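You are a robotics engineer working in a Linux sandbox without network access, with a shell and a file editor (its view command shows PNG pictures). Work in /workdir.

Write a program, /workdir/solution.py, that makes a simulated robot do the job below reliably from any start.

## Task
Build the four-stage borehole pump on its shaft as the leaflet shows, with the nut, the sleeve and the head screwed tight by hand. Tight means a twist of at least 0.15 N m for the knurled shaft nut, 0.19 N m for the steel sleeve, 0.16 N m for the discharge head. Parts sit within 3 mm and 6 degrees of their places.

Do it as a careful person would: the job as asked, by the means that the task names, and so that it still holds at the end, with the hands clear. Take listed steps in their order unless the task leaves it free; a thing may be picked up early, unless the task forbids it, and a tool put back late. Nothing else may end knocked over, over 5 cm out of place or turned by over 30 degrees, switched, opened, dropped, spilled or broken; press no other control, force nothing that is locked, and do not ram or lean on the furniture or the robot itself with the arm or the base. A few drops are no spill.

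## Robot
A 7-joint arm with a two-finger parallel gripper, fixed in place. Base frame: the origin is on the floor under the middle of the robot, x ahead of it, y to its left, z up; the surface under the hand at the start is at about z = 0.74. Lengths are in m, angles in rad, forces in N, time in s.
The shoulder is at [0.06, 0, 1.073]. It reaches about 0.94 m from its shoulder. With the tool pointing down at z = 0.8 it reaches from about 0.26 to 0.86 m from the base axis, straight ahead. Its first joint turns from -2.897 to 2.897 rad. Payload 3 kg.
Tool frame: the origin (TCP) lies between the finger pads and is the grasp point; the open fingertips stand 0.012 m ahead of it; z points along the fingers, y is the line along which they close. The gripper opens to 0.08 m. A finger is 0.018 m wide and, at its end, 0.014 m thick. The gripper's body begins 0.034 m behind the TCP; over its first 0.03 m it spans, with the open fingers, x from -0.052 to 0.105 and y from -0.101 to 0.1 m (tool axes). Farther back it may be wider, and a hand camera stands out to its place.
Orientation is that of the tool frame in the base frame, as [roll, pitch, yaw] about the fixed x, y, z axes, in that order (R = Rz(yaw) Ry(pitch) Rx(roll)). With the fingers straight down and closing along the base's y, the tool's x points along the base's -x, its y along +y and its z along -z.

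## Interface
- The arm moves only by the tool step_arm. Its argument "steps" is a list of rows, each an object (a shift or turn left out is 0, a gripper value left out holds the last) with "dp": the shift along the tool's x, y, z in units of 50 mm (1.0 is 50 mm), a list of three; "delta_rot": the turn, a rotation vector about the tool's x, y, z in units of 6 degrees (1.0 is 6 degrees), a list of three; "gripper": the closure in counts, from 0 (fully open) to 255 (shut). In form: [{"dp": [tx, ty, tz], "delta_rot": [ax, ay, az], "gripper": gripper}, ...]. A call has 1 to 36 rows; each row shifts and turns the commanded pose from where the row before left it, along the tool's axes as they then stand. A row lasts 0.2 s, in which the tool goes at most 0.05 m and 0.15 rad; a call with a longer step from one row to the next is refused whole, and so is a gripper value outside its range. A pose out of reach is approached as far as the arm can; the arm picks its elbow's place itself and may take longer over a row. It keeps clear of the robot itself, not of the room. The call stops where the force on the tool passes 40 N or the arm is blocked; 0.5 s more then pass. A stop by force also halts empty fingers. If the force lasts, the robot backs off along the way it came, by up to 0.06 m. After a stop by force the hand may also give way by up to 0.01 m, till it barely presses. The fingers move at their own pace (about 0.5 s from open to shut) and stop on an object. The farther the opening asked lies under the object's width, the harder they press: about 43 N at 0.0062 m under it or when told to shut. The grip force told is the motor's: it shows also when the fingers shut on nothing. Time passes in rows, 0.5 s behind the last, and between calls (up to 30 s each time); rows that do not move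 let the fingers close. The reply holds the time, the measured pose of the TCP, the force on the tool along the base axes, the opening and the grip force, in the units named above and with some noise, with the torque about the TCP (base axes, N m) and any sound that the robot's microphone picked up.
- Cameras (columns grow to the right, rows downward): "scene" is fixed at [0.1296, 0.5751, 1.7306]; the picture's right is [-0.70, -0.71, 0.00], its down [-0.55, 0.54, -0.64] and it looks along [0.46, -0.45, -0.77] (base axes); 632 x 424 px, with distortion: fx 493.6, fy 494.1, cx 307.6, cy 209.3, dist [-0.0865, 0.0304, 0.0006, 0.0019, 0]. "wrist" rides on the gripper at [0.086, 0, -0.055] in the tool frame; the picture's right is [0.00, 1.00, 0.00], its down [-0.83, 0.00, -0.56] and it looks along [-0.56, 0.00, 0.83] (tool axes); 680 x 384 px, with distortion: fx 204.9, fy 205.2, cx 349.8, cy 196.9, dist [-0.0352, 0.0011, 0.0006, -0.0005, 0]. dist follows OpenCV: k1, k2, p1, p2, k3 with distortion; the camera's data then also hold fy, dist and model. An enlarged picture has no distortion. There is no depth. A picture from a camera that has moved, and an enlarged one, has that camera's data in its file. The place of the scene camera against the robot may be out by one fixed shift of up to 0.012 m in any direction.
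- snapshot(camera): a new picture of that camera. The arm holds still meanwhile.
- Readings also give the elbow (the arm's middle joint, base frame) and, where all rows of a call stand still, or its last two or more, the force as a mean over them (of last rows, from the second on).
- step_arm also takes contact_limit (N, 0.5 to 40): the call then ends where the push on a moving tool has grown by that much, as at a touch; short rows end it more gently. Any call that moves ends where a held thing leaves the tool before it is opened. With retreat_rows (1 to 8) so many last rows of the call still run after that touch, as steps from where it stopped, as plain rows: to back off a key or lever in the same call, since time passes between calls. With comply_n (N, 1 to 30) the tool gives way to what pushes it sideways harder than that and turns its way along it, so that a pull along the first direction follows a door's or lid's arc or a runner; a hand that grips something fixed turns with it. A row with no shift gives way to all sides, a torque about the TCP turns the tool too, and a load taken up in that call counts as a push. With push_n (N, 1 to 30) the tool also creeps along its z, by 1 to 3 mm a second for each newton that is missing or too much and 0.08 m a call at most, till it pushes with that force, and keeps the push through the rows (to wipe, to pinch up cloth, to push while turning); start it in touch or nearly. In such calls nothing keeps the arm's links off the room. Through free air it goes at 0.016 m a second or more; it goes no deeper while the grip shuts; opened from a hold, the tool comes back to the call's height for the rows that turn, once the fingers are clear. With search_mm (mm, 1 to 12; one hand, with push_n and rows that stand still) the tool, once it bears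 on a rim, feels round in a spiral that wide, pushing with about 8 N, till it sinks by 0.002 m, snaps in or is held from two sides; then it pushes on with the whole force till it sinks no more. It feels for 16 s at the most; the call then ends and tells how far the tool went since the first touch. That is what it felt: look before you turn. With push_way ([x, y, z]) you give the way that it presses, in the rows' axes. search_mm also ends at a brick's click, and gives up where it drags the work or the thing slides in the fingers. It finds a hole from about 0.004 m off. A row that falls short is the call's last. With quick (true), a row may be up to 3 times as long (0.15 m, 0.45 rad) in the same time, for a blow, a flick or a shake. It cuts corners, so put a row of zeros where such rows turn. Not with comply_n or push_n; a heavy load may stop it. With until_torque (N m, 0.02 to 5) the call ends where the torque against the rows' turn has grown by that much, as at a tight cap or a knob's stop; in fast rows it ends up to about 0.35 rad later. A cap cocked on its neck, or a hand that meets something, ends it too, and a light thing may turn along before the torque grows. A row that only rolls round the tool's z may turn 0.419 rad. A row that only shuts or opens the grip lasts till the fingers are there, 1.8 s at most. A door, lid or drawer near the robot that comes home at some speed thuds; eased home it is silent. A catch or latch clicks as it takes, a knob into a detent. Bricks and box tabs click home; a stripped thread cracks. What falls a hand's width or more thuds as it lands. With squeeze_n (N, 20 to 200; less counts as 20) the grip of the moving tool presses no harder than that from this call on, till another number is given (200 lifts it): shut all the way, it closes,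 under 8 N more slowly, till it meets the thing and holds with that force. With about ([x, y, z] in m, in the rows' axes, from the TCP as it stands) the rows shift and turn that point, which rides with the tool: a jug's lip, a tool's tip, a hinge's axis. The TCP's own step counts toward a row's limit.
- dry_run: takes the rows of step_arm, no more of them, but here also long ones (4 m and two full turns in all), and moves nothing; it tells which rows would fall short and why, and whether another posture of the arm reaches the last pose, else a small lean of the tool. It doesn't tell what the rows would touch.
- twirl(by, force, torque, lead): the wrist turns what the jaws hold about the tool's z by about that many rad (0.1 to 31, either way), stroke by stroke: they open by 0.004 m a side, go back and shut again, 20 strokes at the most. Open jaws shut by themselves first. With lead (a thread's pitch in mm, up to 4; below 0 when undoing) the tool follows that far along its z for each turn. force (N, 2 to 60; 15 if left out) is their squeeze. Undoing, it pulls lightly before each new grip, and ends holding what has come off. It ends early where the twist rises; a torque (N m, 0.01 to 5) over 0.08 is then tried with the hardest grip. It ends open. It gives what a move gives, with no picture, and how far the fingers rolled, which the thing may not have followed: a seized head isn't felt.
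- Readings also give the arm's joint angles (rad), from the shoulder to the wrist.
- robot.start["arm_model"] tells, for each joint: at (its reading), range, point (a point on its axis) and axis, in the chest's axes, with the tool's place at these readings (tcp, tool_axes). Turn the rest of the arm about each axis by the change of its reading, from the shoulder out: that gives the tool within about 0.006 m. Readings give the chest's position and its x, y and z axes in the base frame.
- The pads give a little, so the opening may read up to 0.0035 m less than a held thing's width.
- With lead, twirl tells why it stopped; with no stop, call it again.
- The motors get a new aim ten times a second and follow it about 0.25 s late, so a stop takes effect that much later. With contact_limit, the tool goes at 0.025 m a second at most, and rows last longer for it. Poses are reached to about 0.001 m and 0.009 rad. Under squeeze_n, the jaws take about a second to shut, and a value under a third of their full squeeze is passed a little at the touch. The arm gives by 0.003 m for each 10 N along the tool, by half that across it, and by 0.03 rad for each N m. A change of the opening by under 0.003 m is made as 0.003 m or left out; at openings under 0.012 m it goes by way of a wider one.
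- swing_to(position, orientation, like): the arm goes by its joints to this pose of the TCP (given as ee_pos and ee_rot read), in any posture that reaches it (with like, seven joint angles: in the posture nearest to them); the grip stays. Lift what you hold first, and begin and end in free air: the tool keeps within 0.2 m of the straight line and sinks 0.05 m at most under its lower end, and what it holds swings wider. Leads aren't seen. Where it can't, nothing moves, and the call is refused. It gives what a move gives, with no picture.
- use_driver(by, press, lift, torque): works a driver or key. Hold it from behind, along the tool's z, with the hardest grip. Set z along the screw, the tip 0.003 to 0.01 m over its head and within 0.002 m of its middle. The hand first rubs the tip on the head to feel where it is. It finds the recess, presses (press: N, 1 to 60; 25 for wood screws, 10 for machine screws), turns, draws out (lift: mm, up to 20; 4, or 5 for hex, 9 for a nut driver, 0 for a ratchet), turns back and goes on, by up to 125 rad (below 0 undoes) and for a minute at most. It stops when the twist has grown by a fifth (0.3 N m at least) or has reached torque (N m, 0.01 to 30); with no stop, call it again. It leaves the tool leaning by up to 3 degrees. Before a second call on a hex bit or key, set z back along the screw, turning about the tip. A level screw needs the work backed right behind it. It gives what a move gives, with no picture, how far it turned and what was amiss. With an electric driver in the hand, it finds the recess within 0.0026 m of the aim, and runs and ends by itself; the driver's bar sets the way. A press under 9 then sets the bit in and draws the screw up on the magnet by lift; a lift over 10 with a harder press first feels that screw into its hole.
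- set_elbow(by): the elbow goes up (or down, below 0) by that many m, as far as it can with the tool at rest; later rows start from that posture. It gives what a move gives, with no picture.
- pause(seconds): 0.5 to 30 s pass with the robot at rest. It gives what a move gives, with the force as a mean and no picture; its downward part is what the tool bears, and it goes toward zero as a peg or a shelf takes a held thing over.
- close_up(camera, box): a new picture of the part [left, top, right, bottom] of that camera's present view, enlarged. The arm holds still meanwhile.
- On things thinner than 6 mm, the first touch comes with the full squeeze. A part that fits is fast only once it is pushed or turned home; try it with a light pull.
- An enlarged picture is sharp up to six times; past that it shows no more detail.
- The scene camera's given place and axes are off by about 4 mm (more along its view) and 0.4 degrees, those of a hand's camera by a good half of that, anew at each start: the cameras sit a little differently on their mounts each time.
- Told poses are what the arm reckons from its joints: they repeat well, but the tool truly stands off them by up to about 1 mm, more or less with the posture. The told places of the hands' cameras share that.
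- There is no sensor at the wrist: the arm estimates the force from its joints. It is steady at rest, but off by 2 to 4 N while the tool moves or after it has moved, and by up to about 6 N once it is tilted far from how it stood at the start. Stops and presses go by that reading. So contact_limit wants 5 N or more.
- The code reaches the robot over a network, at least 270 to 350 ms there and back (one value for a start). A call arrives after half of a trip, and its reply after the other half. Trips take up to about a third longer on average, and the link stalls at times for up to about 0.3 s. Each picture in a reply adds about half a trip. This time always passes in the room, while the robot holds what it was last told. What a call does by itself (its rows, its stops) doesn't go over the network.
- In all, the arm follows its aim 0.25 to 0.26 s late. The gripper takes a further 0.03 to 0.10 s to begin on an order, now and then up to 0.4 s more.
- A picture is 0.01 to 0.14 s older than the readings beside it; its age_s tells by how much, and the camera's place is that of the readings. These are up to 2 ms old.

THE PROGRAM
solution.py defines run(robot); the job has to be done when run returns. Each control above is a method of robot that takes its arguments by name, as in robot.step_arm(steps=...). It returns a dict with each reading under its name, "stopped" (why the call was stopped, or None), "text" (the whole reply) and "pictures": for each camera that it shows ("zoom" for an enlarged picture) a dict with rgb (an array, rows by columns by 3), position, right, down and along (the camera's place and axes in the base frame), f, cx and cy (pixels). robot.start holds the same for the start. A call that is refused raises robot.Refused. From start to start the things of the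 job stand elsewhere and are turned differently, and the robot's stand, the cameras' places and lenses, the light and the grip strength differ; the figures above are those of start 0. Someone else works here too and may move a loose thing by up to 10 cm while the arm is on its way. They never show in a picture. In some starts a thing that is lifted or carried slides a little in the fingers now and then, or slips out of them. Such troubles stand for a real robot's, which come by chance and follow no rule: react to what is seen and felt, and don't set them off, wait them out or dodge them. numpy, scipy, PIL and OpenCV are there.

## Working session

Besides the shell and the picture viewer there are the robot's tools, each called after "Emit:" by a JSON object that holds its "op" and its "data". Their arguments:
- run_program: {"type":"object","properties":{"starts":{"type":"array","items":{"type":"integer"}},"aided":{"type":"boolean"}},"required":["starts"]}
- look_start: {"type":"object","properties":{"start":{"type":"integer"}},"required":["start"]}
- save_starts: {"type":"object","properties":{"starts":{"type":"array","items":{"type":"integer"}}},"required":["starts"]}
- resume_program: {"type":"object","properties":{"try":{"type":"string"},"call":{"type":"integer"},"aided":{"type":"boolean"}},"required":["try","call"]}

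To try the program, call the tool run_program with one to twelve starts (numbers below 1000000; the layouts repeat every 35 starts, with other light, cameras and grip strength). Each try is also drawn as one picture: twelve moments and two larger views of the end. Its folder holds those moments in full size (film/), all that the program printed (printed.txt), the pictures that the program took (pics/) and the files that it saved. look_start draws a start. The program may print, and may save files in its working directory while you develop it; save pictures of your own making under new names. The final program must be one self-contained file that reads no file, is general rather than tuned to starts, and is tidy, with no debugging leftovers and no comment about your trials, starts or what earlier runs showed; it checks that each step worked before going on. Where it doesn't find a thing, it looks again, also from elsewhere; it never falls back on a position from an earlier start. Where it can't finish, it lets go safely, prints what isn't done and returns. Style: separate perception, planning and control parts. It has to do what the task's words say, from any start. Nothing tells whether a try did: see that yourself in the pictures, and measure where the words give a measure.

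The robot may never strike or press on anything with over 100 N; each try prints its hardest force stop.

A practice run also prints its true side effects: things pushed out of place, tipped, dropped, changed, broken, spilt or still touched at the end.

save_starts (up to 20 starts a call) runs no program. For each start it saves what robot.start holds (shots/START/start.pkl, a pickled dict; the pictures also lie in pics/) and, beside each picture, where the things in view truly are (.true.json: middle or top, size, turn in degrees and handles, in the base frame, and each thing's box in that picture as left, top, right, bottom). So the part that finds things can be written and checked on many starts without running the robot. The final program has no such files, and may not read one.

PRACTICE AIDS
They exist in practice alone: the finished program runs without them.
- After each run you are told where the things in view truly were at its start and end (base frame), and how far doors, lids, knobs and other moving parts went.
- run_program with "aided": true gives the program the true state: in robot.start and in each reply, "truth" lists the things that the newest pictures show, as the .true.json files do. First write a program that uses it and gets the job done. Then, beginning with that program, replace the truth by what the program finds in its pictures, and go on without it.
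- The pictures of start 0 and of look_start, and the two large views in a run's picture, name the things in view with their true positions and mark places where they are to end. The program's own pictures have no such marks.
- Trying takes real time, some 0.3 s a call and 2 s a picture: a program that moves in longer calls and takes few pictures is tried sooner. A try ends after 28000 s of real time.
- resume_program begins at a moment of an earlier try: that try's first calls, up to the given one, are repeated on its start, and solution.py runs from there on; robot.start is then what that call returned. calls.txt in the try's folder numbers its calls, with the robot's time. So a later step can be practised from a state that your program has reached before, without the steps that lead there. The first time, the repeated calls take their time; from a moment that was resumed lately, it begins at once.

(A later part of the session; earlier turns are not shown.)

```bash
cd /workdir; cat dev/src/10_head.py dev/src/20_shapes.py; cat dev/dbg.py; cat dev/brief.sh; cat dev/exp/nut.py
```

```text
"""Builds the four-stage borehole pump on its shaft.

Parts of the program:
  shapes      what the parts look like and how they are held
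  perception  colour survey of the bench, edge fits of single parts, camera calibration
  planning    reach, clearance, choice of grasps and of free places
  control     arm motions
  job         the steps of the leaflet, each checked before the next
"""
import itertools
from dataclasses import dataclass, field

import cv2
import numpy as np
from scipy.ndimage import maximum_filter1d
from scipy.spatial.transform import Rotation

MM = 1e-3
DEG = np.pi / 180
TABLE_Z = 0.74
UP = np.array([0.0, 0.0, 1.0])
SHOULDER = np.array([0.06, 0.0, 1.073])


class Trouble(Exception):
    """A step did not work."""


def rot(vector):
    return Rotation.from_rotvec(vector).as_matrix()


def rotvec(matrix):
    return Rotation.from_matrix(matrix).as_rotvec()


def rot_z(angle):
    return rot([0, 0, angle])


def unit(v):
    return v / np.maximum(np.linalg.norm(v, axis=-1, keepdims=True), 1e-12)


def wrap(angle, period=2 * np.pi):
    return (angle + period / 2) % period - period / 2


def level(angle):
    """The horizontal unit vector with this heading."""
    return np.array([np.cos(angle), np.sin(angle), 0.0])


def heading(v):
    return np.arctan2(v[1], v[0])


def gap(a, b):
    """Horizontal distance."""
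    return float(np.hypot(a[0] - b[0], a[1] - b[1]))


def lean_of(R):
    """Angle between a frame's z axis and the vertical."""
    return float(np.arccos(np.clip(R[2, 2], -1, 1)))


@dataclass
class Pose:
    p: np.ndarray
    R: np.ndarray = field(default_factory=lambda: np.eye(3))

    def __matmul__(self, other):
        return Pose(self.p + self.R @ other.p, self.R @ other.R)

    def inverse(self):
        return Pose(-self.R.T @ self.p, self.R.T)

    def apply(self, points):
        return points @ self.R.T + self.p

    def shifted(self, by):
        return Pose(self.p + by, self.R)

    def at_height(self, z):
        return Pose(np.array([self.p[0], self.p[1], z]), self.R)


# ======================================================================================
# Shapes (sizes in mm, z up from the foot; a polygon's radius is taken across its flats)
# ======================================================================================

def rim(radius, z, sides=0, centre=(0, 0), turn=0.0):
    """Points and tangents of a level circle, or of a polygon with a corner at `turn`."""
    count = 12 * int(np.clip(radius / 3, 3, 8))
    a = (np.arange(count) + 0.5) / count * 2 * np.pi
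    normal = (np.floor(a * sides / (2 * np.pi)) + 0.5) * 2 * np.pi / sides if sides else a
    r = radius / np.cos(a - normal)
    a, normal = a + turn, normal + turn
    points = np.c_[centre[0] + r * np.cos(a), centre[1] + r * np.sin(a), np.full(count, z)]
    return points * MM, np.c_[-np.sin(normal), np.cos(normal), np.zeros(count)]


def line(a, b, count):
    a, b = np.array(a, float), np.array(b, float)
    share = (np.arange(count)[:, None] + 0.5) / count
    return (a + share * (b - a)) * MM, np.tile(unit(b - a), (count, 1))


def hex_ridges(r0, z0, r1, z1, count):
    corners = [level(k * 60 * DEG) / np.cos(30 * DEG) for k in range(6)]
    return [line(c * r0 + z0 * UP, c * r1 + z1 * UP, count) for c in corners]


class Shape:
    """A stack of bodies (z0, z1, r0, r1, sides), less bores, with the edges that show."""

    def __init__(self, bodies, edges, bores=()):
        self.bodies, self.bores = bodies, bores
        self.points = np.vstack([e[0] for e in edges])
        self.tangents = np.vstack([e[1] for e in edges])
        self.height = max(b[1] for b in bodies) * MM
        self.radius = max(max(b[2:4]) for b in bodies) * MM
        self.profile = MM * np.array([(r / np.cos(np.pi / sides) if sides else r, z)
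                                      for z0, z1, r0, r1, sides in bodies for r, z in ((r0, z0), (r1, z1))])

    def depth_below(self, R):
        """How far the lowest point lies under the middle of the foot, in this attitude."""
        lean = lean_of(R)
        return float((self.profile @ [np.sin(lean), -np.cos(lean)]).max())

    @staticmethod
    def _within(points, bodies, margin):
        x, y, z = np.moveaxis(points / MM, -1, 0)
        distance, angle = np.hypot(x, y), np.arctan2(y, x)
        found = np.zeros(z.shape, bool)
        for z0, z1, r0, r1, sides in bodies:
            reach = distance
            if sides:
                corner = np.pi / 4 if sides == 4 else 0.0
                reach = distance * np.cos((angle - corner) % (2 * np.pi / sides) - np.pi / sides)
            found |= (z > z0 + margin / 2) & (z < z1 - margin / 2) & (
                reach < r0 + (r1 - r0) * (z - z0) / (z1 - z0) - margin)
        return found

    def contains(self, points):
        return self._within(points, self.bodies, 0.2) & ~self._within(points, self.bores, -0.2)

    def visible_edges(self, eye):
        """Points and tangents of the edges and flanks seen from `eye` (the shape's frame)."""
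        edges = [(self.points, self.tangents)]
        distance = np.hypot(*eye[:2]) / MM
        for z0, z1, r0, r1, sides in self.bodies:
            if not sides and r0 == r1 and z1 - z0 > 5 and distance > 1.2 * r0:
                for side in (-1, 1):
                    foot = r0 * level(heading(eye) + side * np.arccos(r0 / distance))
                    edges.append(line(foot + z0 * UP, foot + z1 * UP, int(min(z1 - z0, 60) / 1.5)))
        points, tangents = (np.vstack(e) for e in zip(*edges))
        ways = unit(eye - points)
        rays = points[:, None] + ways[:, None] * self._probes(points, ways)[..., None]
        seen = ~self.contains(rays).any(axis=1)
        return points[seen], tangents[seen]

    def _probes(self, points, ways):
        """Distances along rays at which to test for the shape: some spread out, and those at
        which the rays pass just under the bodies' end faces and flanks."""
        z0, z1, r0, r1, _ = np.array(self.bodies, float).T * MM
        spread = np.tile(np.geomspace(0.7 * MM, 2 * self.radius + self.height, 20), (len(points), 1))
        faces = (np.r_[z0 + 0.6 * MM, z1 - 0.6 * MM] - points[:, 2:]) / (ways[:, 2:] + 1e-9)
        a, b, c = ((u * v)[:, :2].sum(axis=1)[:, None] for u, v in ((ways, ways), (ways, points), (points, points)))
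        root = np.sqrt(np.maximum(b * b - a * (c - (np.minimum(r0, r1) - MM) ** 2), 0))
        return np.maximum(np.hstack([spread, faces, (root - b) / (a + 1e-9), (-root - b) / (a + 1e-9)]), 0.7 * MM)


IMPELLER_SHAPE = Shape(
    [(0, 1.8, 20, 20, 0), (0, 21.8, 6.9, 6.9, 6)],
    [rim(20, 1.6), rim(6.9, 21.8, 6), rim(4.15, 21.8, 6), *hex_ridges(6.9, 11, 6.9, 21.5, 6),
     rim(19.5, -0.2), rim(4.3, -0.1, 6)],
    [(0, 22, 4.15, 4.15, 6)])
BOWL_SHAPE = Shape(
    [(0, 21, 25, 25, 0), (20, 22, 26, 24, 0)],
    [rim(24.9, 0.4), rim(24.9, 21.2), rim(21.3, 22.1), rim(8.4, 22.1), rim(10.8, 22.1),
     rim(24.4, -0.1), rim(21.4, 0), rim(8.6, 18.9)],
    [(0, 22, 8.4, 8.4, 0), (0, 19, 21.4, 21.4, 0)])
BUSH_SHAPE = Shape(
    [(0, 11.8, 8.4, 8.4, 0)],
    [rim(8.4, 0.5), rim(8.4, 11.6), rim(4.8, 11.7), rim(7.9, -0.1), rim(4.8, 0)],
    [(0, 12, 4.8, 4.8, 0)])
NUT_SHAPE = Shape(
    [(0, 12, 10.7, 10.7, 0)],
    [rim(10.6, 0.6), rim(10.7, 11.9), rim(3.3, 12), rim(10.2, -0.1), rim(3.3, 0)],
    [(0, 12, 3.2, 3.2, 0)])
SEAT_SHAPE = Shape(
    [(0, 35.5, 25, 25, 0), (34, 37, 26.5, 23.5, 0)],
    [rim(25, 0.3), rim(24.9, 35.6), rim(10.2, 36.2), rim(24.5, -0.1), rim(21.5, 0), rim(10.3, 34.4)],
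    [(0, 37, 10.2, 10.2, 0), (0, 34.5, 21.5, 21.5, 0)])
VALVE_SHAPE = Shape(
    [(0, 5, 10, 10, 0), (4.9, 7.8, 16, 16, 0), (7.5, 9.8, 15, 7, 0), (9.8, 22.6, 7, 7, 0), (22, 24, 7.4, 6, 0)],
    [rim(15.9, 5), rim(15.9, 7.8), rim(6.9, 22.6), rim(6, 24), rim(10, 1.4), rim(8.6, 0)])
HEAD_SHAPE = Shape(
    [(0, 8, 25.5, 25.5, 0), (7.8, 13.6, 27.9, 27.9, 0), (13, 19, 28.8, 20, 0),
     (12, 36.6, 18.5, 18.5, 6), (35, 38.4, 19.8, 17, 6)],
    [rim(27.9, 7.9), rim(27.9, 13.6), rim(18.5, 36.6, 6), rim(16.9, 38.5, 6), rim(11.1, 38.2),
     *hex_ridges(18.5, 20, 18.5, 36.6, 8), rim(24, 0), rim(20.8, 0), rim(20.8, 8.6), rim(11.2, 18.5)],
    [(0, 39, 11.1, 11.1, 0), (0, 9, 20.8, 20.8, 0), (8.8, 13.5, 20.8, 13.2, 0), (13, 18.5, 13.2, 12, 0)])
SLEEVE_SHAPE = Shape(
    [(0, 141, 28, 28, 0)],
    [rim(28, 0), rim(26, 0), rim(28, 141), rim(26, 141)],
    [(0, 141, 26, 26, 0)])

BOLTS = [(x, y) for x in (-46, 46) for y in (-46, 46)]
STAND_SHAPE = Shape(
    [(0, 6.5, 55, 55, 4), (6, 17, 36, 36, 0), (15, 45, 28, 28, 0), (44, 51.5, 25.5, 25.5, 0),
     (52, 152, 4.3, 4.3, 0)],
    [rim(55, 6.5, 4, turn=45 * DEG), rim(28, 45), rim(24, 53), rim(2, 165),
     *(rim(4.6, 10.5, centre=b) for b in BOLTS)])
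SHAFT_SHAPE = Shape(
    [(53, 150.7, 4, 4, 6), (150, 153.4, 4.3, 2.95, 6), (153, 164, 3, 3, 0)],
    [rim(4, 150.7, 6), rim(2.95, 153.4, 6), *hex_ridges(4, 150.7, 2.95, 153.4, 4),
     *hex_ridges(4, 115, 4, 150.7, 10)])
SHAFT_TOP = TABLE_Z + 165 * MM


@dataclass(frozen=True)
class Kind:
    """A sort of part. Upright, it is gripped `grip_height` over its foot, where it is `width`
    wide; otherwise at one of its `waists` (mm), where it is widest. It stays on the bench at
    the leans in `rests`, and `rights_itself` from a lean of so many degrees. An `even` part
    looks the same either way up."""
    name: str
    shape: Shape
    colour: str
    grip_height: float
    width: float
    waists: tuple
    rests: tuple
    rights_itself: int
    even: bool = False
    hexagon: bool = False
    squeeze: float = 30

    def comes_to_rest(self, lean):
        """The lean at which the part ends up when it is let go at this one."""
        if lean < (self.rights_itself + 5) * DEG:
            return 0.0
        return min(np.array(self.rests) * DEG, key=lambda rest: abs(rest - lean))


IMPELLER = Kind("stage impeller", IMPELLER_SHAPE, "pale", 0.024, 0.016, (3,), (0, 90, 132, 180), 50, hexagon=True)
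BOWL = Kind("diffuser bowl", BOWL_SHAPE, "dark", 0.022, 0.05, (11,), (0, 90, 180), 35)
BUSH = Kind("shaft bush", BUSH_SHAPE, "red", 0.015, 0.017, (6,), (0, 90, 180), 25, even=True)
NUT = Kind("shaft nut", NUT_SHAPE, "brass", 0.015, 0.022, (6,), (0, 90, 180), 25, even=True)
SEAT = Kind("valve seat", SEAT_SHAPE, "blue", 0.036, 0.05, (12, 18, 25), (0, 90, 180), 25)
VALVE = Kind("check valve", VALVE_SHAPE, "yellow", 0.025, 0.014, (7,), (0, 119, 180), 50)
SLEEVE = Kind("steel sleeve", SLEEVE_SHAPE, "steel", 0.136, 0.056, (15, 35, 70, 106, 126), (0, 90, 180), 0,
              even=True, squeeze=200)
HEAD = Kind("discharge head", HEAD_SHAPE, "brass", 0.036, 0.043, (11,), (0, 105, 180), 35, hexagon=True)


@dataclass(eq=False)
class Thing:
    """A loose part; its pose is that of the middle of its foot."""
    kind: Kind
    pose: Pose

    @property
    def centre(self):
        return self.pose.apply(UP * self.kind.shape.height / 2)

    @property
    def upright(self):
        return lean_of(self.pose.R) < 15 * DEG

    @property
    def on_end(self):
        return abs(self.pose.R[2, 2]) > np.cos(15 * DEG)

    def moved(self, motion):
        return Thing(self.kind, motion @ self.pose)

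    def turned_over(self):
        """The same room, taken up with the ends changed."""
        return Thing(self.kind, self.pose @ Pose(self.kind.shape.height * UP, rot([0, np.pi, 0])))

    def outline(self):
        return prism(self.pose, self.kind.shape.radius, self.kind.shape.height)


def prism(pose, radius, height, sides=16, turn=0.0):
    ring = [radius * level(turn + 2 * np.pi * k / sides) for k in range(sides)]
    return pose.apply(np.array([p + z * UP for p in ring for z in (0, height)]))


def standing_at(point, yaw=0.0):
    return Pose(np.array([point[0], point[1], TABLE_Z]), rot_z(yaw))


def resting_at(shape, point, yaw, lean):
    """A shape on the bench, its middle over `point` and its axis leaning towards `yaw`."""
    R = rot_z(yaw) @ rot([0, lean, 0])
    return Pose(point - R[:, 2] * shape.height / 2, R).at_height(TABLE_Z + shape.depth_below(R))


import pickle, traceback
np.set_printoptions(precision=4, suppress=True, linewidth=200)
CALLS = [0, 0.0, 0]; GUARD = [0, 0]
_survey = Builder.survey
def _counted_survey(self, *a, **k):
    GUARD[1] += 1; return _survey(self, *a, **k)
Builder.survey = _counted_survey
def log(*a):
    print("[%d %.0f p%d]" % tuple(CALLS), *[np.round(x, 2 if np.abs(x).max() > 1.3 else 4) if isinstance(x, (np.ndarray, np.floating)) else x for x in a])
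class Counted:
    def __init__(s, r): s._r = r; s.start = r.start; s.Refused = r.Refused
    def __getattr__(s, n):
        def f(**k):
            CALLS[0] += 1
            if GUARD[1] > 4 + GUARD[0]: raise RuntimeError("guard")
            r = getattr(s._r, n)(**k)
            CALLS[1] = r.get("time_s", CALLS[1]); CALLS[2] += len(r.get("pictures") or ())
            return r
        return f
def checkpoint(b, number):
    if number != getattr(b, '_last', None): GUARD[0] = GUARD[1]
    b._last = number
    B = b.bench; pp = lambda p: p and (p.p, p.R)
    pickle.dump(dict(mount=b.arm.mount, axis=pp(b.axis), stand=pp(B.stand), leaflet=pp(B.leaflet), top=B.top, stack=B.stack_top, middle=B.middle,
                     things=[(t.kind.name, pp(t.pose)) for t in B.things], call=CALLS[0], done=b.done, sleeve_top=b.sleeve_top, undo=[STEPS.index(x) for x in b.to_undo]), open("state%03d.pkl" % CALLS[0], "wb"))
    log("STEP", number, STEPS[number].kind.name if number < len(STEPS) else "", b.arm.reply["joint angles"])
def restore(b, d):
    K = {s.kind.name: s.kind for s in STEPS}
    b.arm.mount = d["mount"]; b.axis = Pose(*d["axis"]); b.bench = B = Bench(Pose(*d["stand"]), d["leaflet"] and Pose(*d["leaflet"]))
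    b.done = d.get("done", FIRST); b.sleeve_top = d.get("sleeve_top"); b.to_undo = [STEPS[i] for i in d.get("undo", [])]; B.top = d["top"]; B.stack_top = d["stack"]; B.middle = d["middle"]; B.things = [Thing(K[n], Pose(*p)) for n, p in d["things"]]
_run = run
def run(robot):
    try:
        if STATE:
            import base64, zlib
            d = pickle.loads(zlib.decompress(base64.b64decode(STATE))); CALLS[0] = d["call"]
            b = Builder(Counted(robot)); restore(b, d)
            if "experiment" in globals(): experiment(b)
            else:
                b.assemble()
                b.arm.move(b.arm.pose.at_height(1.08))
        else: _run(Counted(robot))
    except Exception:
        print(traceback.format_exc()[-1200:])
    print("END", CALLS, " " * 2000)
#!/bin/bash
# brief.sh RUN : only the notable lines
for d in $(ls -d /workdir/runs/$(printf %03d $1)_start${2:-*}); do echo "== $d"
python3 - $d/printed.txt <<'P'
import sys,re
L=open(sys.argv[1]).read().splitlines()
q={}
for l in L:
    m=re.search(r'(hover|in hand|on pump).* ([\d.]+)$',l)
    if m: q.setdefault(m[1],[]).append(float(m[2]))
    if re.search(r'settle|   feel|grip |foot at|twirl|STEP|changed by as much|rose to the torque|calib|hex|stand \[|leaflet \[|grasp .* True',l): continue
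    if m and float(m[2])>.72: continue
    k=re.search(r'  look .*\] 0 \[([\d.]+)',l)
    if k and float(k[1])>.8: continue
    print(l.strip()[:(150 if 'survey' not in l else 330)])
P
done
def experiment(b):
    a=b.arm; st=NUT_STEP
    for k in range(4):
        try: b.empty_hand(); b.fetch(NUT); b.mount(st); break
        except Trouble as e: print(e)
    pose=b.inspect(st)
    def rolls(tag,n=4,step=.1):
        out=[a.reply["torque"][2]]
        for i in range(n):
            a._read(a.robot.step_arm(steps=[{"delta_rot":[0,0,step/3/(6*DEG)]}]*3)); out.append(a.reply["torque"][2])
        log(tag,out,a.reply["finger_force"],a.opening,a.roll)
    def shut(): a._read(a.robot.step_arm(steps=[{"gripper":255}],squeeze_n=200))
    b.take_position(NUT,pose); rolls("open"); shut(); rolls("free nut"); a.release()
    for k in range(5):
        b.take_position(NUT,pose); t=a.twirl(by=31,force=15,torque=.2,lead=1); print(a.stopped)
        pose=b.inspect(st)
        if t or st.over_home(pose)<.4 and k>1: break
    for dz in (0,-.008):
        b.go(tool_over(b.axis.p,.95,1.5),.95)
        b.take_position(NUT,pose.shifted(dz*UP)); rolls("open"); shut(); rolls("tight nut",6); a.release(); rolls("open",2)
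        for tq in (.1,.15,.2,.25):
            r0=a.roll; a._read(a.robot.step_arm(steps=[{"delta_rot":[0,0,.2]}]*8,until_torque=tq)); log("open until",tq,a.roll-r0)
            shut(); r0=a.roll; a._read(a.robot.step_arm(steps=[{"delta_rot":[0,0,.2]}]*8,until_torque=tq)); log("shut until",tq,a.roll-r0); a.release()
        for tq in (.18,.23):
            a.twirl(by=4,force=40,torque=tq,lead=1); print(tq,a.stopped)
```

```bash
cd /workdir; cat runs/028_start1/printed.txt | cut -c1-260 | tail -60; grep -n "twirl\|twist" runs/026_start2/printed.txt | cut -c1-260; grep -n "twirl\|twist" runs/026_start1/printed.txt | cut -c1-260
```

```text
[74 115 p5]    settle [-0.0718 -0.0086 -0.1095] [ 0.1929 -0.2145  0.0244]
[75 182 p5]    twirl [0.4626 0.4639 0.912 ] 0.0329 20.42 8
None
[77 184 p6]   on pump [ 0.02 -0.09  2.39] 0.5088696650929323 0.83
[79 189 p6]    feel [ 0.1282 -0.3086 -0.1874] [ 0.7 -1.6  1.7]
[83 193 p6]    settle [0.0282 0.2914 0.8126] [ 0.3163 -0.2361 -0.1112]
[84 275 p6]    twirl [0.4626 0.4636 0.9084] 0.0332 17.698 9
None
[86 277 p7]   on pump [0.0066 0.0097 0.0105] 0.4449401027682117 0.93
[88 281 p7]    feel [ 0.4282 -0.1086 -0.0105] [ 0.9 -1.5  1.8]
[90 283 p7]    settle [ 0.3282 -0.2086 -0.2105] [-0.1083 -0.0506  0.0606]
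[91 343 p7]    twirl [0.4608 0.4646 0.9074] 0.0335 12.043 8
None
[93 345 p8]   on pump [-0.0922 -0.1071  0.074 ] 0.38976958512368637 0.94
[96 355 p8]    feel [ 0.2282 -0.3086 -0.074 ] [ 0.4 -0.1  0.8]
[97 356 p8]    settle [ 0.0282 -0.3086  0.026 ] [ 0.1471 -0.3069  0.3956]
[101 362 p8] open [0.21, 0.08, 0.05, -0.04, 0.19] 0.1 0.0384 1.1079
[108 371 p8] tight nut [0.29, 0.1, 0.15, 0.08, 0.15, 0.15, 0.32] 20.8 0.0211 0.5109
[111 375 p8] open [0.1, -0.04, 0.11] 0.1 0.0372 0.3066
[112 377 p8]    ! stopped in row 7: the torque grew by the amount asked; the commanded p None [0.4639 0.4628 0.9086] [ 0.3 -0.5 -0.2] 0.0372
[112 377 p8] open until 0.1 -0.0973
[114 380 p8]    ! stopped in row 3: the torque grew by the amount asked; the commanded p None [0.4623 0.4631 0.9082] [ 0.8 -0.8 -0.2] 0.0208
[114 380 p8] shut until 0.1 -0.0159
[116 383 p8] open until 0.15 -0.1688
[118 387 p8]    ! stopped in row 5: the torque grew by the amount asked; the commanded p None [0.4621 0.4631 0.9079] [1.1 0.1 0.2] 0.0211
[118 387 p8] shut until 0.15 -0.06
[120 390 p8] open until 0.2 -0.1614
[122 393 p8]    ! stopped in row 5: the torque grew by the amount asked; the commanded p None [0.4619 0.4633 0.9075] [0.2 0.9 0.3] 0.0211
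[122 393 p8] shut until 0.2 -0.063
[124 397 p8]    ! stopped in row 7: the torque grew by the amount asked; the commanded p None [0.4619 0.4632 0.9073] [-0.4 -0.5  1.2] 0.0372
[124 397 p8] open until 0.25 -0.0998
[126 400 p8]    ! stopped in row 5: the torque grew by the amount asked; the commanded p None [0.4616 0.4635 0.9073] [0.4 0.  0.8] 0.0211
[126 400 p8] shut until 0.25 -0.0661
[128 434 p8]    ! the twist at the wrist rose to the torque asked for None [0.4628 0.4636 0.9075] [ 0.  -0.8 -1.4] 0.0332
[128 434 p8]    twirl [0.4628 0.4636 0.9075] 0.0332 1.658 4
0.18 the twist at the wrist rose to the torque asked for
[129 456 p8]    twirl [0.4619 0.4629 0.9073] 0.0332 3.997 3
0.23 None
[133 464 p8]    feel [ 0.6282 -0.0086 -0.674 ] [ 0.1 -0.5  1.1]
[134 465 p8]    settle [0.1282 0.0914 0.626 ] [ 0.1075 -0.4285  0.3027]
[138 471 p8] open [0.17, 0.1, 0.18, 0.01, 0.17] 0.0 0.0381 1.1085
[145 481 p8] tight nut [0.09, 0.18, 0.17, 0.3, 0.3, 0.2, 0.04] 20.9 0.0214 0.5111
[148 485 p8] open [0.01, -0.03, 0.06] 0.1 0.0375 0.3107
[149 487 p8]    ! stopped in row 6: the torque grew by the amount asked; the commanded p None [0.463  0.4627 0.9009] [ 0.2 -0.5  0.7] 0.0375
[149 487 p8] open until 0.1 -0.0983
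[151 490 p8]    ! stopped in row 3: the torque grew by the amount asked; the commanded p None [0.4624 0.4634 0.9008] [ 0.3 -1.1 -1.2] 0.0211
[151 490 p8] shut until 0.1 -0.0301
[153 494 p8] open until 0.15 -0.1647
[155 496 p8]    ! stopped in row 2: the torque grew by the amount asked; the commanded p None [0.4622 0.4633 0.9006] [ 0.9 -1.7  0.9] 0.0214
[155 496 p8] shut until 0.15 -0.0121
[157 500 p8] open until 0.2 -0.1619
[159 504 p8] shut until 0.2 -0.1702
[161 508 p8] open until 0.25 -0.1688
[163 512 p8] shut until 0.25 -0.1658
[165 525 p8]    ! the twist at the wrist rose to the torque asked for None [0.4619 0.4638 0.9005] [ 0.7 -0.9  1.5] 0.0332
[165 525 p8]    twirl [0.4619 0.4638 0.9005] 0.0332 0.035 2
0.18 the twist at the wrist rose to the torque asked for
[166 545 p8]    twirl [0.4629 0.4639 0.9003] 0.0335 3.997 2
0.23 None
END [166, 545.1, 8]                                                                                                                                                                                                                                                 
163:[303 532 p65]    twirl [ 0.605  -0.05    0.9107] 0.033 18.326 7
167:[309 599 p66]    twirl [ 0.6052 -0.0489  0.908 ] 0.0342 16.93 6
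171:[319 702 p67]    twirl [ 0.6044 -0.0501  0.9083] 0.0339 16.755 6
175:[325 780 p68]    twirl [ 0.6046 -0.0499  0.9075] 0.034 13.282 6
182:[333 865 p70]    twirl [ 0.6041 -0.0499  0.9081] 0.0337 12.95 9
186:[339 941 p71]    twirl [ 0.6045 -0.0497  0.9085] 0.033 14.853 8
193:[351 1042 p73]    twirl [ 0.6045 -0.0503  0.9071] 0.034 16.755 6
197:[357 1119 p74]    twirl [ 0.6051 -0.0508  0.9087] 0.033 16.232 6
204:[365 1180 p76]    ! the twist at the wrist rose to the torque asked for None [ 0.6046 -0.05    0.9079] [-0.6 -0.1 -0.3] 0.033
205:[365 1180 p76]    twirl [ 0.6046 -0.05    0.9079] 0.033 9.111 5
262:[464 1404 p94]    ! the twist at the wrist rose to the torque asked for None [ 0.6048 -0.05    0.9205] [-0.5  0.7 -0.2] 0.0706
263:[464 1404 p94]    twirl [ 0.6048 -0.05    0.9205] 0.0706 18.588 8
289:[508 1528 p100]    twirl [ 0.6046 -0.0493  0.9564] 0.0643 17.802 7
293:[515 1562 p101]    ! the twist at the wrist rose to the torque asked for None [ 0.6048 -0.0494  0.9559] [ 0.1 -0.2 -0.1] 0.0652
294:[515 1562 p101]    twirl [ 0.6048 -0.0494  0.9559] 0.0652 1.204 3
150:[284 523 p68]    twirl [0.4626 0.4644 0.9108] 0.0341 21.642 8
154:[290 608 p69]    twirl [0.4627 0.4636 0.9087] 0.0338 19.321 8
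158:[297 688 p70]    twirl [0.4627 0.4635 0.9076] 0.0341 16.755 6
162:[303 770 p71]    twirl [0.463  0.4636 0.9067] 0.0332 15.987 7
169:[311 850 p73]    twirl [0.4621 0.4645 0.9059] 0.0341 17.104 7
173:[317 924 p74]    twirl [0.4626 0.464  0.9068] 0.0341 16.232 6
180:[325 993 p76]    twirl [0.4646 0.4637 0.9066] 0.0332 16.232 6
184:[331 1064 p77]    twirl [0.4629 0.4634 0.9058] 0.0332 16.232 6
191:[339 1140 p79]    twirl [0.4625 0.4629 0.9065] 0.0332 16.232 6
195:[345 1215 p80]    twirl [0.4624 0.4644 0.9079] 0.0332 16.232 6
202:[353 1292 p82]    twirl [0.4627 0.4638 0.9068] 0.0332 16.232 6
206:[359 1366 p83]    twirl [0.4623 0.4644 0.9065] 0.0332 16.232 6
213:[367 1438 p85]    twirl [0.4636 0.4639 0.9062] 0.0332 16.232 6
217:[374 1512 p86]    twirl [0.4616 0.4637 0.9074] 0.0332 16.232 6
224:[382 1586 p88]    twirl [0.4629 0.4636 0.9076] 0.0332 16.232 6
228:[388 1663 p89]    twirl [0.4628 0.4646 0.9071] 0.0332 16.232 6
235:[396 1738 p91]    twirl [0.4628 0.464  0.9067] 0.0332 16.232 6
239:[402 1811 p92]    twirl [0.4631 0.4633 0.9061] 0.0332 16.232 6
```

```bash
cd /workdir; ls runs/028_start1 runs/026_start2 | head -40; for d in runs/0*; do echo -n "$d: "; grep -h "   grip" $d/printed.txt 2>/dev/null | awk '{print $NF}' | sort -n | awk '{a[NR]=$1} END{print NR, a[1], a[int((NR+1)/2)], a[NR]}'; done; grep -n "twirl" runs/026_start2/calls.txt | cut -c1-250 | head
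```

```text
runs/026_start2:
calls.txt
film
film.png
pics
printed.txt
solution.py
state030.pkl
state053.pkl
state079.pkl
state102.pkl
state128.pkl
state150.pkl
state186.pkl
state209.pkl
state230.pkl
state255.pkl
state277.pkl
state327.pkl
state345.pkl
state359.pkl
state367.pkl
state389.pkl
state412.pkl
state466.pkl

runs/028_start1:
calls.txt
film
film.png
pics
printed.txt
solution.py
runs/002_start0: 0   
runs/003_start3: 0   
runs/004_start0: 0   
runs/005_start0: 0   
runs/006_start0: 0   
runs/007_start0: 0   
runs/008_start0: 0   
runs/009_start0: 0   
runs/010_start0: 0   
runs/011_start0: 0   
runs/012_start0: 0   
runs/013_start2: 0   
runs/014_start0: 19 25.3 26.4 43.3
runs/015_start0: 1 26.2 26.2 26.2
runs/016_start0: 1 26.0 26.0 26.0
runs/017_start0: 4 25.9 42.8 43.3
runs/018_start0: 3 25.9 26.1 42.7
runs/019_start0: 3 25.6 25.8 26.3
runs/020_start0: 0   
runs/021_start0: 1 26.0 26.0 26.0
runs/022_start0: 7 25.8 42.7 43.1
runs/023_start0: 5 26.1 27.7 29.6
runs/024_start0: 8 24.0 25.9 28.9
runs/025_start0: 5 25.1 28.2 28.8
runs/026_start1: 11 20.5 20.8 21.3
runs/026_start2: 16 22.4 22.9 23.4
runs/027_start1: 1 20.9 20.9 20.9
runs/028_start1: 1 20.9 20.9 20.9
303:303 531.8 s twirl
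309:309 599.2 s twirl
319:319 701.7 s twirl
325:325 780.1 s twirl
333:333 865.0 s twirl
339:339 940.6 s twirl
351:351 1042.3 s twirl
357:357 1119.0 s twirl
365:365 1180.2 s twirl
464:464 1403.8 s twirl
```

```bash
cd /workdir; grep -h "   grip\|STEP" runs/026_start2/printed.txt | cut -c1-80; grep -n "squeeze" runs/026_start2/solution.py runs/028_start1/solution.py runs/014_start0/solution.py runs/022_start0/solution.py| cut -c1-200
```

```text
[30 53 p18] STEP 0 stage impeller [0.007, 0.499, -0.654, 1.511, 0.311, 1.234, -0
[38 71 p20]    grip 0.0151 23.0
[53 91 p22] STEP 1 diffuser bowl [0.286, 0.173, -0.384, 2.215, 0.098, 0.768, -1.
[62 106 p24]    grip 0.0491 23.3
[79 130 p26] STEP 2 stage impeller [0.349, 0.176, -0.447, 2.217, 0.117, 0.768, -
[88 147 p28]    grip 0.015 23.1
[102 165 p30] STEP 3 diffuser bowl [0.501, 0.199, -0.6, 2.204, 0.161, 0.784, -2.
[114 186 p32]    grip 0.0491 22.4
[128 206 p34] STEP 4 stage impeller [-0.251, 0.164, 0.161, 2.215, -0.042, 0.766,
[137 224 p36]    grip 0.0151 22.8
[150 241 p38] STEP 4 stage impeller [-0.311, 0.19, 0.204, 2.169, 0.017, 0.826, -
[172 278 p43]    grip 0.0151 23.1
[186 296 p45] STEP 5 diffuser bowl [-0.056, 0.161, -0.035, 2.215, -0.002, 0.768,
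[195 313 p47]    grip 0.0491 22.6
[209 333 p49] STEP 6 stage impeller [0.171, 0.168, -0.265, 2.213, 0.058, 0.77, -
[217 349 p51]    grip 0.0151 22.7
[230 368 p53] STEP 7 diffuser bowl [0.194, 0.166, -0.288, 2.217, 0.063, 0.764, -
[238 382 p55]    grip 0.049 22.9
[255 406 p57] STEP 8 shaft bush [0.202, 0.169, -0.298, 2.213, 0.072, 0.77, -0.25
[263 418 p59]    grip 0.0162 22.9
[277 436 p61] STEP 9 shaft nut [0.243, 0.169, -0.34, 2.217, 0.087, 0.766, -0.183
[285 449 p63]    grip 0.0209 22.6
[327 782 p69] STEP 9 shaft nut [0.244, 0.15, -0.342, 2.203, 0.077, 0.803, 0.805]
[345 975 p72] STEP 9 shaft nut [-1.065, 0.264, 0.995, 2.194, -0.304, 0.827, -3.6
[359 1121 p75] STEP 9 shaft nut [0.143, 0.147, -0.237, 2.206, 0.042, 0.794, 1.69
[367 1182 p77] STEP 10 valve seat [0.346, 0.155, -0.443, 2.206, 0.087, 0.794, -0
[375 1196 p79]    grip 0.049 23.4
[389 1215 p81] STEP 11 check valve [0.318, 0.141, -0.414, 2.201, 0.073, 0.815, -
[398 1229 p83]    grip 0.0127 23.2
[412 1246 p85] STEP 12 steel sleeve [0.291, 0.105, -0.389, 2.192, 0.052, 0.846, 
[421 1264 p87]    grip 0.0561 22.7
[443 1302 p91]    grip 0.0559 22.4
[466 1405 p95] STEP 13 discharge head [-0.024, 0.108, -0.068, 2.194, 0.009, 0.83
[475 1422 p97]    grip 0.0421 23.0
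runs/026_start2/solution.py:240:    squeeze: float = 30
runs/026_start2/solution.py:256:              even=True, squeeze=200)
runs/026_start2/solution.py:1318:        self._read(self._ask("step_arm", steps=[{"gripper": 255}], squeeze_n=thing.kind.squeeze))
runs/028_start1/solution.py:240:    squeeze: float = 30
runs/028_start1/solution.py:256:              even=True, squeeze=200)
runs/028_start1/solution.py:1318:        self._read(self._ask("step_arm", steps=[{"gripper": 255}], squeeze_n=thing.kind.squeeze))
runs/028_start1/solution.py:1911:    def shut(): a._read(a.robot.step_arm(steps=[{"gripper":255}],squeeze_n=200))
runs/014_start0/solution.py:212:    squeeze: float = 30
runs/014_start0/solution.py:221:SLEEVE = Kind("steel sleeve", SLEEVE_SHAPE, "steel", 136 * MM, 56 * MM, squeeze=200)
runs/014_start0/solution.py:1090:        self._read(self.robot.step_arm(steps=[{"gripper": 255}], squeeze_n=kind.squeeze))
runs/022_start0/solution.py:227:    squeeze: float = 30
runs/022_start0/solution.py:243:              even=True, squeeze=200)
runs/022_start0/solution.py:1212:        self._read(self.robot.step_arm(steps=[{"gripper": 255}], squeeze_n=thing.kind.squeeze))
```

```bash
cd /workdir; sed -n 225,266p runs/026_start2/printed.txt | cut -c1-330; sed -n 420,445p runs/026_start2/calls.txt | cut -c1-200; ls runs/026_start2/pics | sed -n 170,190p; ls runs/026_start2/film
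```

```text
[398 1229 p83]    grip 0.0127 23.2
[401 1233 p84]   in hand [ 0.2464 -0.131   0.631 ] [-0.0008  0.8976  0.    ] 0.94
[405 1239 p84]    settle [ 0.1111 -0.2245  0.1712] [-0.0354 -0.0677  0.0234]
[406 1240 p84]    feel [ 0.0111 -0.1245  0.2712] [0.3 0.7 0.6]
[408 1242 p84]    settle [-0.2889  0.1755  0.3712] [-0.0535  0.5271 -0.0381]
[409 1243 p84]    feel [0.8111 0.3755 0.3712] [-0.5  0.3  1.8]
[409 1243 p84]   foot at 172.87
[412 1246 p85]   on pump [0.576  0.5309 0.3776] 0.11235829602975744 0.96
[412 1246 p85] STEP 12 steel sleeve [0.291, 0.105, -0.389, 2.192, 0.052, 0.846, 0.372]
[415 1251 p86]   look steel sleeve [ 0.5538 -0.2929  0.768 ] [-0.26  1.94] 90 [0.88, 0.19]
[416 1251 p86]   grasp [-0.5886  0.5553  0.768   0.0751 -0.0445  1.0353] False 0.074 3.5
[419 1259 p87]   hover [ 0.4754 -0.7658] 0.92
[420 1262 p87]    feel [ 0.1362 -0.2285 -0.6   ] [0.  0.8 1.3]
[421 1264 p87]    grip 0.0561 22.7
[422 1264 p87]   set down [-0.56  0.55  0.85 -0.74 -1.28  2.62] 0
[426 1274 p88]   in hand [0.68 1.39 6.25] [-0.    2.39 -0.  ] 0.9
[427 1274 p88]   set down [-0.56  0.54  0.85 -0.72 -1.24  2.61] 0
[429 1277 p89]   in hand [ 0.1063 -0.105  -0.0597] [-0.0102  0.0321 -0.    ] 0.9
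[430 1279 p89]    ! stopped in row 3: the arm was blocked (forearm on something outside);  None [ 0.5206 -0.2896  0.86  ] [-2.6 -0.2 -3.6] 0.0561
[430 1279 p89]    feel [-0.65  0.01 14.7 ] [-2.6 -0.2 -3.6]
[436 1292 p89]    swung [-0.35 -0.02 -0.21  2.07 -0.01  1.08 -2.4 ]
[438 1294 p90]   look steel sleeve [ 0.5244 -0.29    0.8105] [4.47 1.13] 0 [0.84, 0.85]
[439 1294 p90]   grasp [-0.56  0.55  0.88  0.    0.    2.39] True 0.074 0.0
[441 1297 p91]   hover [ 0.1925 -0.1212] 0.88
[442 1300 p91]    feel [ 0.0893 -0.1538 -0.1   ] [ 0.6 -1.   2.1]
[443 1302 p91]    grip 0.0559 22.4
[446 1308 p92]   in hand [-0.5987  0.6359  0.1468] [ 0.2147 -0.0177  0.0075] 0.99
[448 1311 p92]    settle [-0.1293 -0.1235 -0.1449] [-0.3373 -0.1101 -0.2806]
[449 1313 p92]    feel [-0.0293 -0.4235 -0.1449] [-0.8 -0.3 -2. ]
[454 1318 p92]    settle [ 0.0707 -0.5235 -0.0449] [0.1584 0.0206 0.179 ]
[455 1324 p92]    ! stopped in row 11: the force on the tool changed by as much as was ask None [ 0.6044 -0.0499  0.9252] [ 0.9 -0.2 -0.1] 0.0554
[455 1324 p92]    feel [-0.53 -0.12  4.66] [ 0.9 -0.2 -0.1]
[455 1324 p92]   foot at 49.16
[458 1327 p93]   on pump [-0.05  0.35  4.21] 0.04943538996774989 0.98
[460 1329 p94]   on pump [0.284  0.6697 0.5282] 0.39195464338024144 0.99
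[462 1333 p94]    feel [ 0.2799 -0.0775  0.3864] [0.5 0.  2.8]
[463 1334 p94]    settle [ 0.1799 -0.2775  0.4864] [ 0.3512  0.0329 -0.0695]
[464 1404 p94]    ! the twist at the wrist rose to the torque asked for None [ 0.6048 -0.05    0.9205] [-0.5  0.7 -0.2] 0.0706
[464 1404 p94]    twirl [ 0.6048 -0.05    0.9205] 0.0706 18.588 8
[466 1405 p95]   on pump [-0.1095  0.162  -0.3821] 0.2476896587170971 0.93
[466 1405 p95] STEP 13 discharge head [-0.024, 0.108, -0.068, 2.194, 0.009, 0.838, -0.075]
[469 1409 p96]   look discharge head [ 0.7535 -0.1121  0.7592] [1.63 1.92] 0 [0.95, 0.95, 0.46]
420 1262.2 s step_arm
421 1263.9 s step_arm
422 1264.4 s dry_run
423 1266.2 s step_arm
424 1272.3 s step_arm
425 1273.9 s step_arm
426 1274.2 s close_up
427 1275.2 s dry_run
428 1276.7 s step_arm
429 1277.0 s close_up
430 1279.2 s step_arm
431 1280.4 s step_arm
432 1282.2 s step_arm
433 1284.1 s step_arm
434 1287.6 s step_arm
435 1289.3 s step_arm
436 1292.5 s swing_to
437 1294.2 s step_arm
438 1294.5 s close_up
439 1295.1 s dry_run
440 1296.7 s step_arm
441 1297.0 s close_up
442 1300.4 s step_arm
443 1302.1 s step_arm
444 1304.1 s step_arm
445 1308.0 s step_arm
448_zoom.png
453_zoom.json
453_zoom.png
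465_zoom.json
465_zoom.png
468_zoom.json
468_zoom.png
472_zoom.json
472_zoom.png
479_zoom.json
479_zoom.png
482_zoom.json
482_zoom.png
491_zoom.json
491_zoom.png
494_zoom.json
494_zoom.png
499_zoom.json
499_zoom.png
512_zoom.json
512_zoom.png
00_0s.png
01_42s.png
02_81s.png
03_117s.png
04_162s.png
05_226s.png
06_348s.png
07_532s.png
08_865s.png
09_1119s.png
10_1310s.png
11_1566s.png
```

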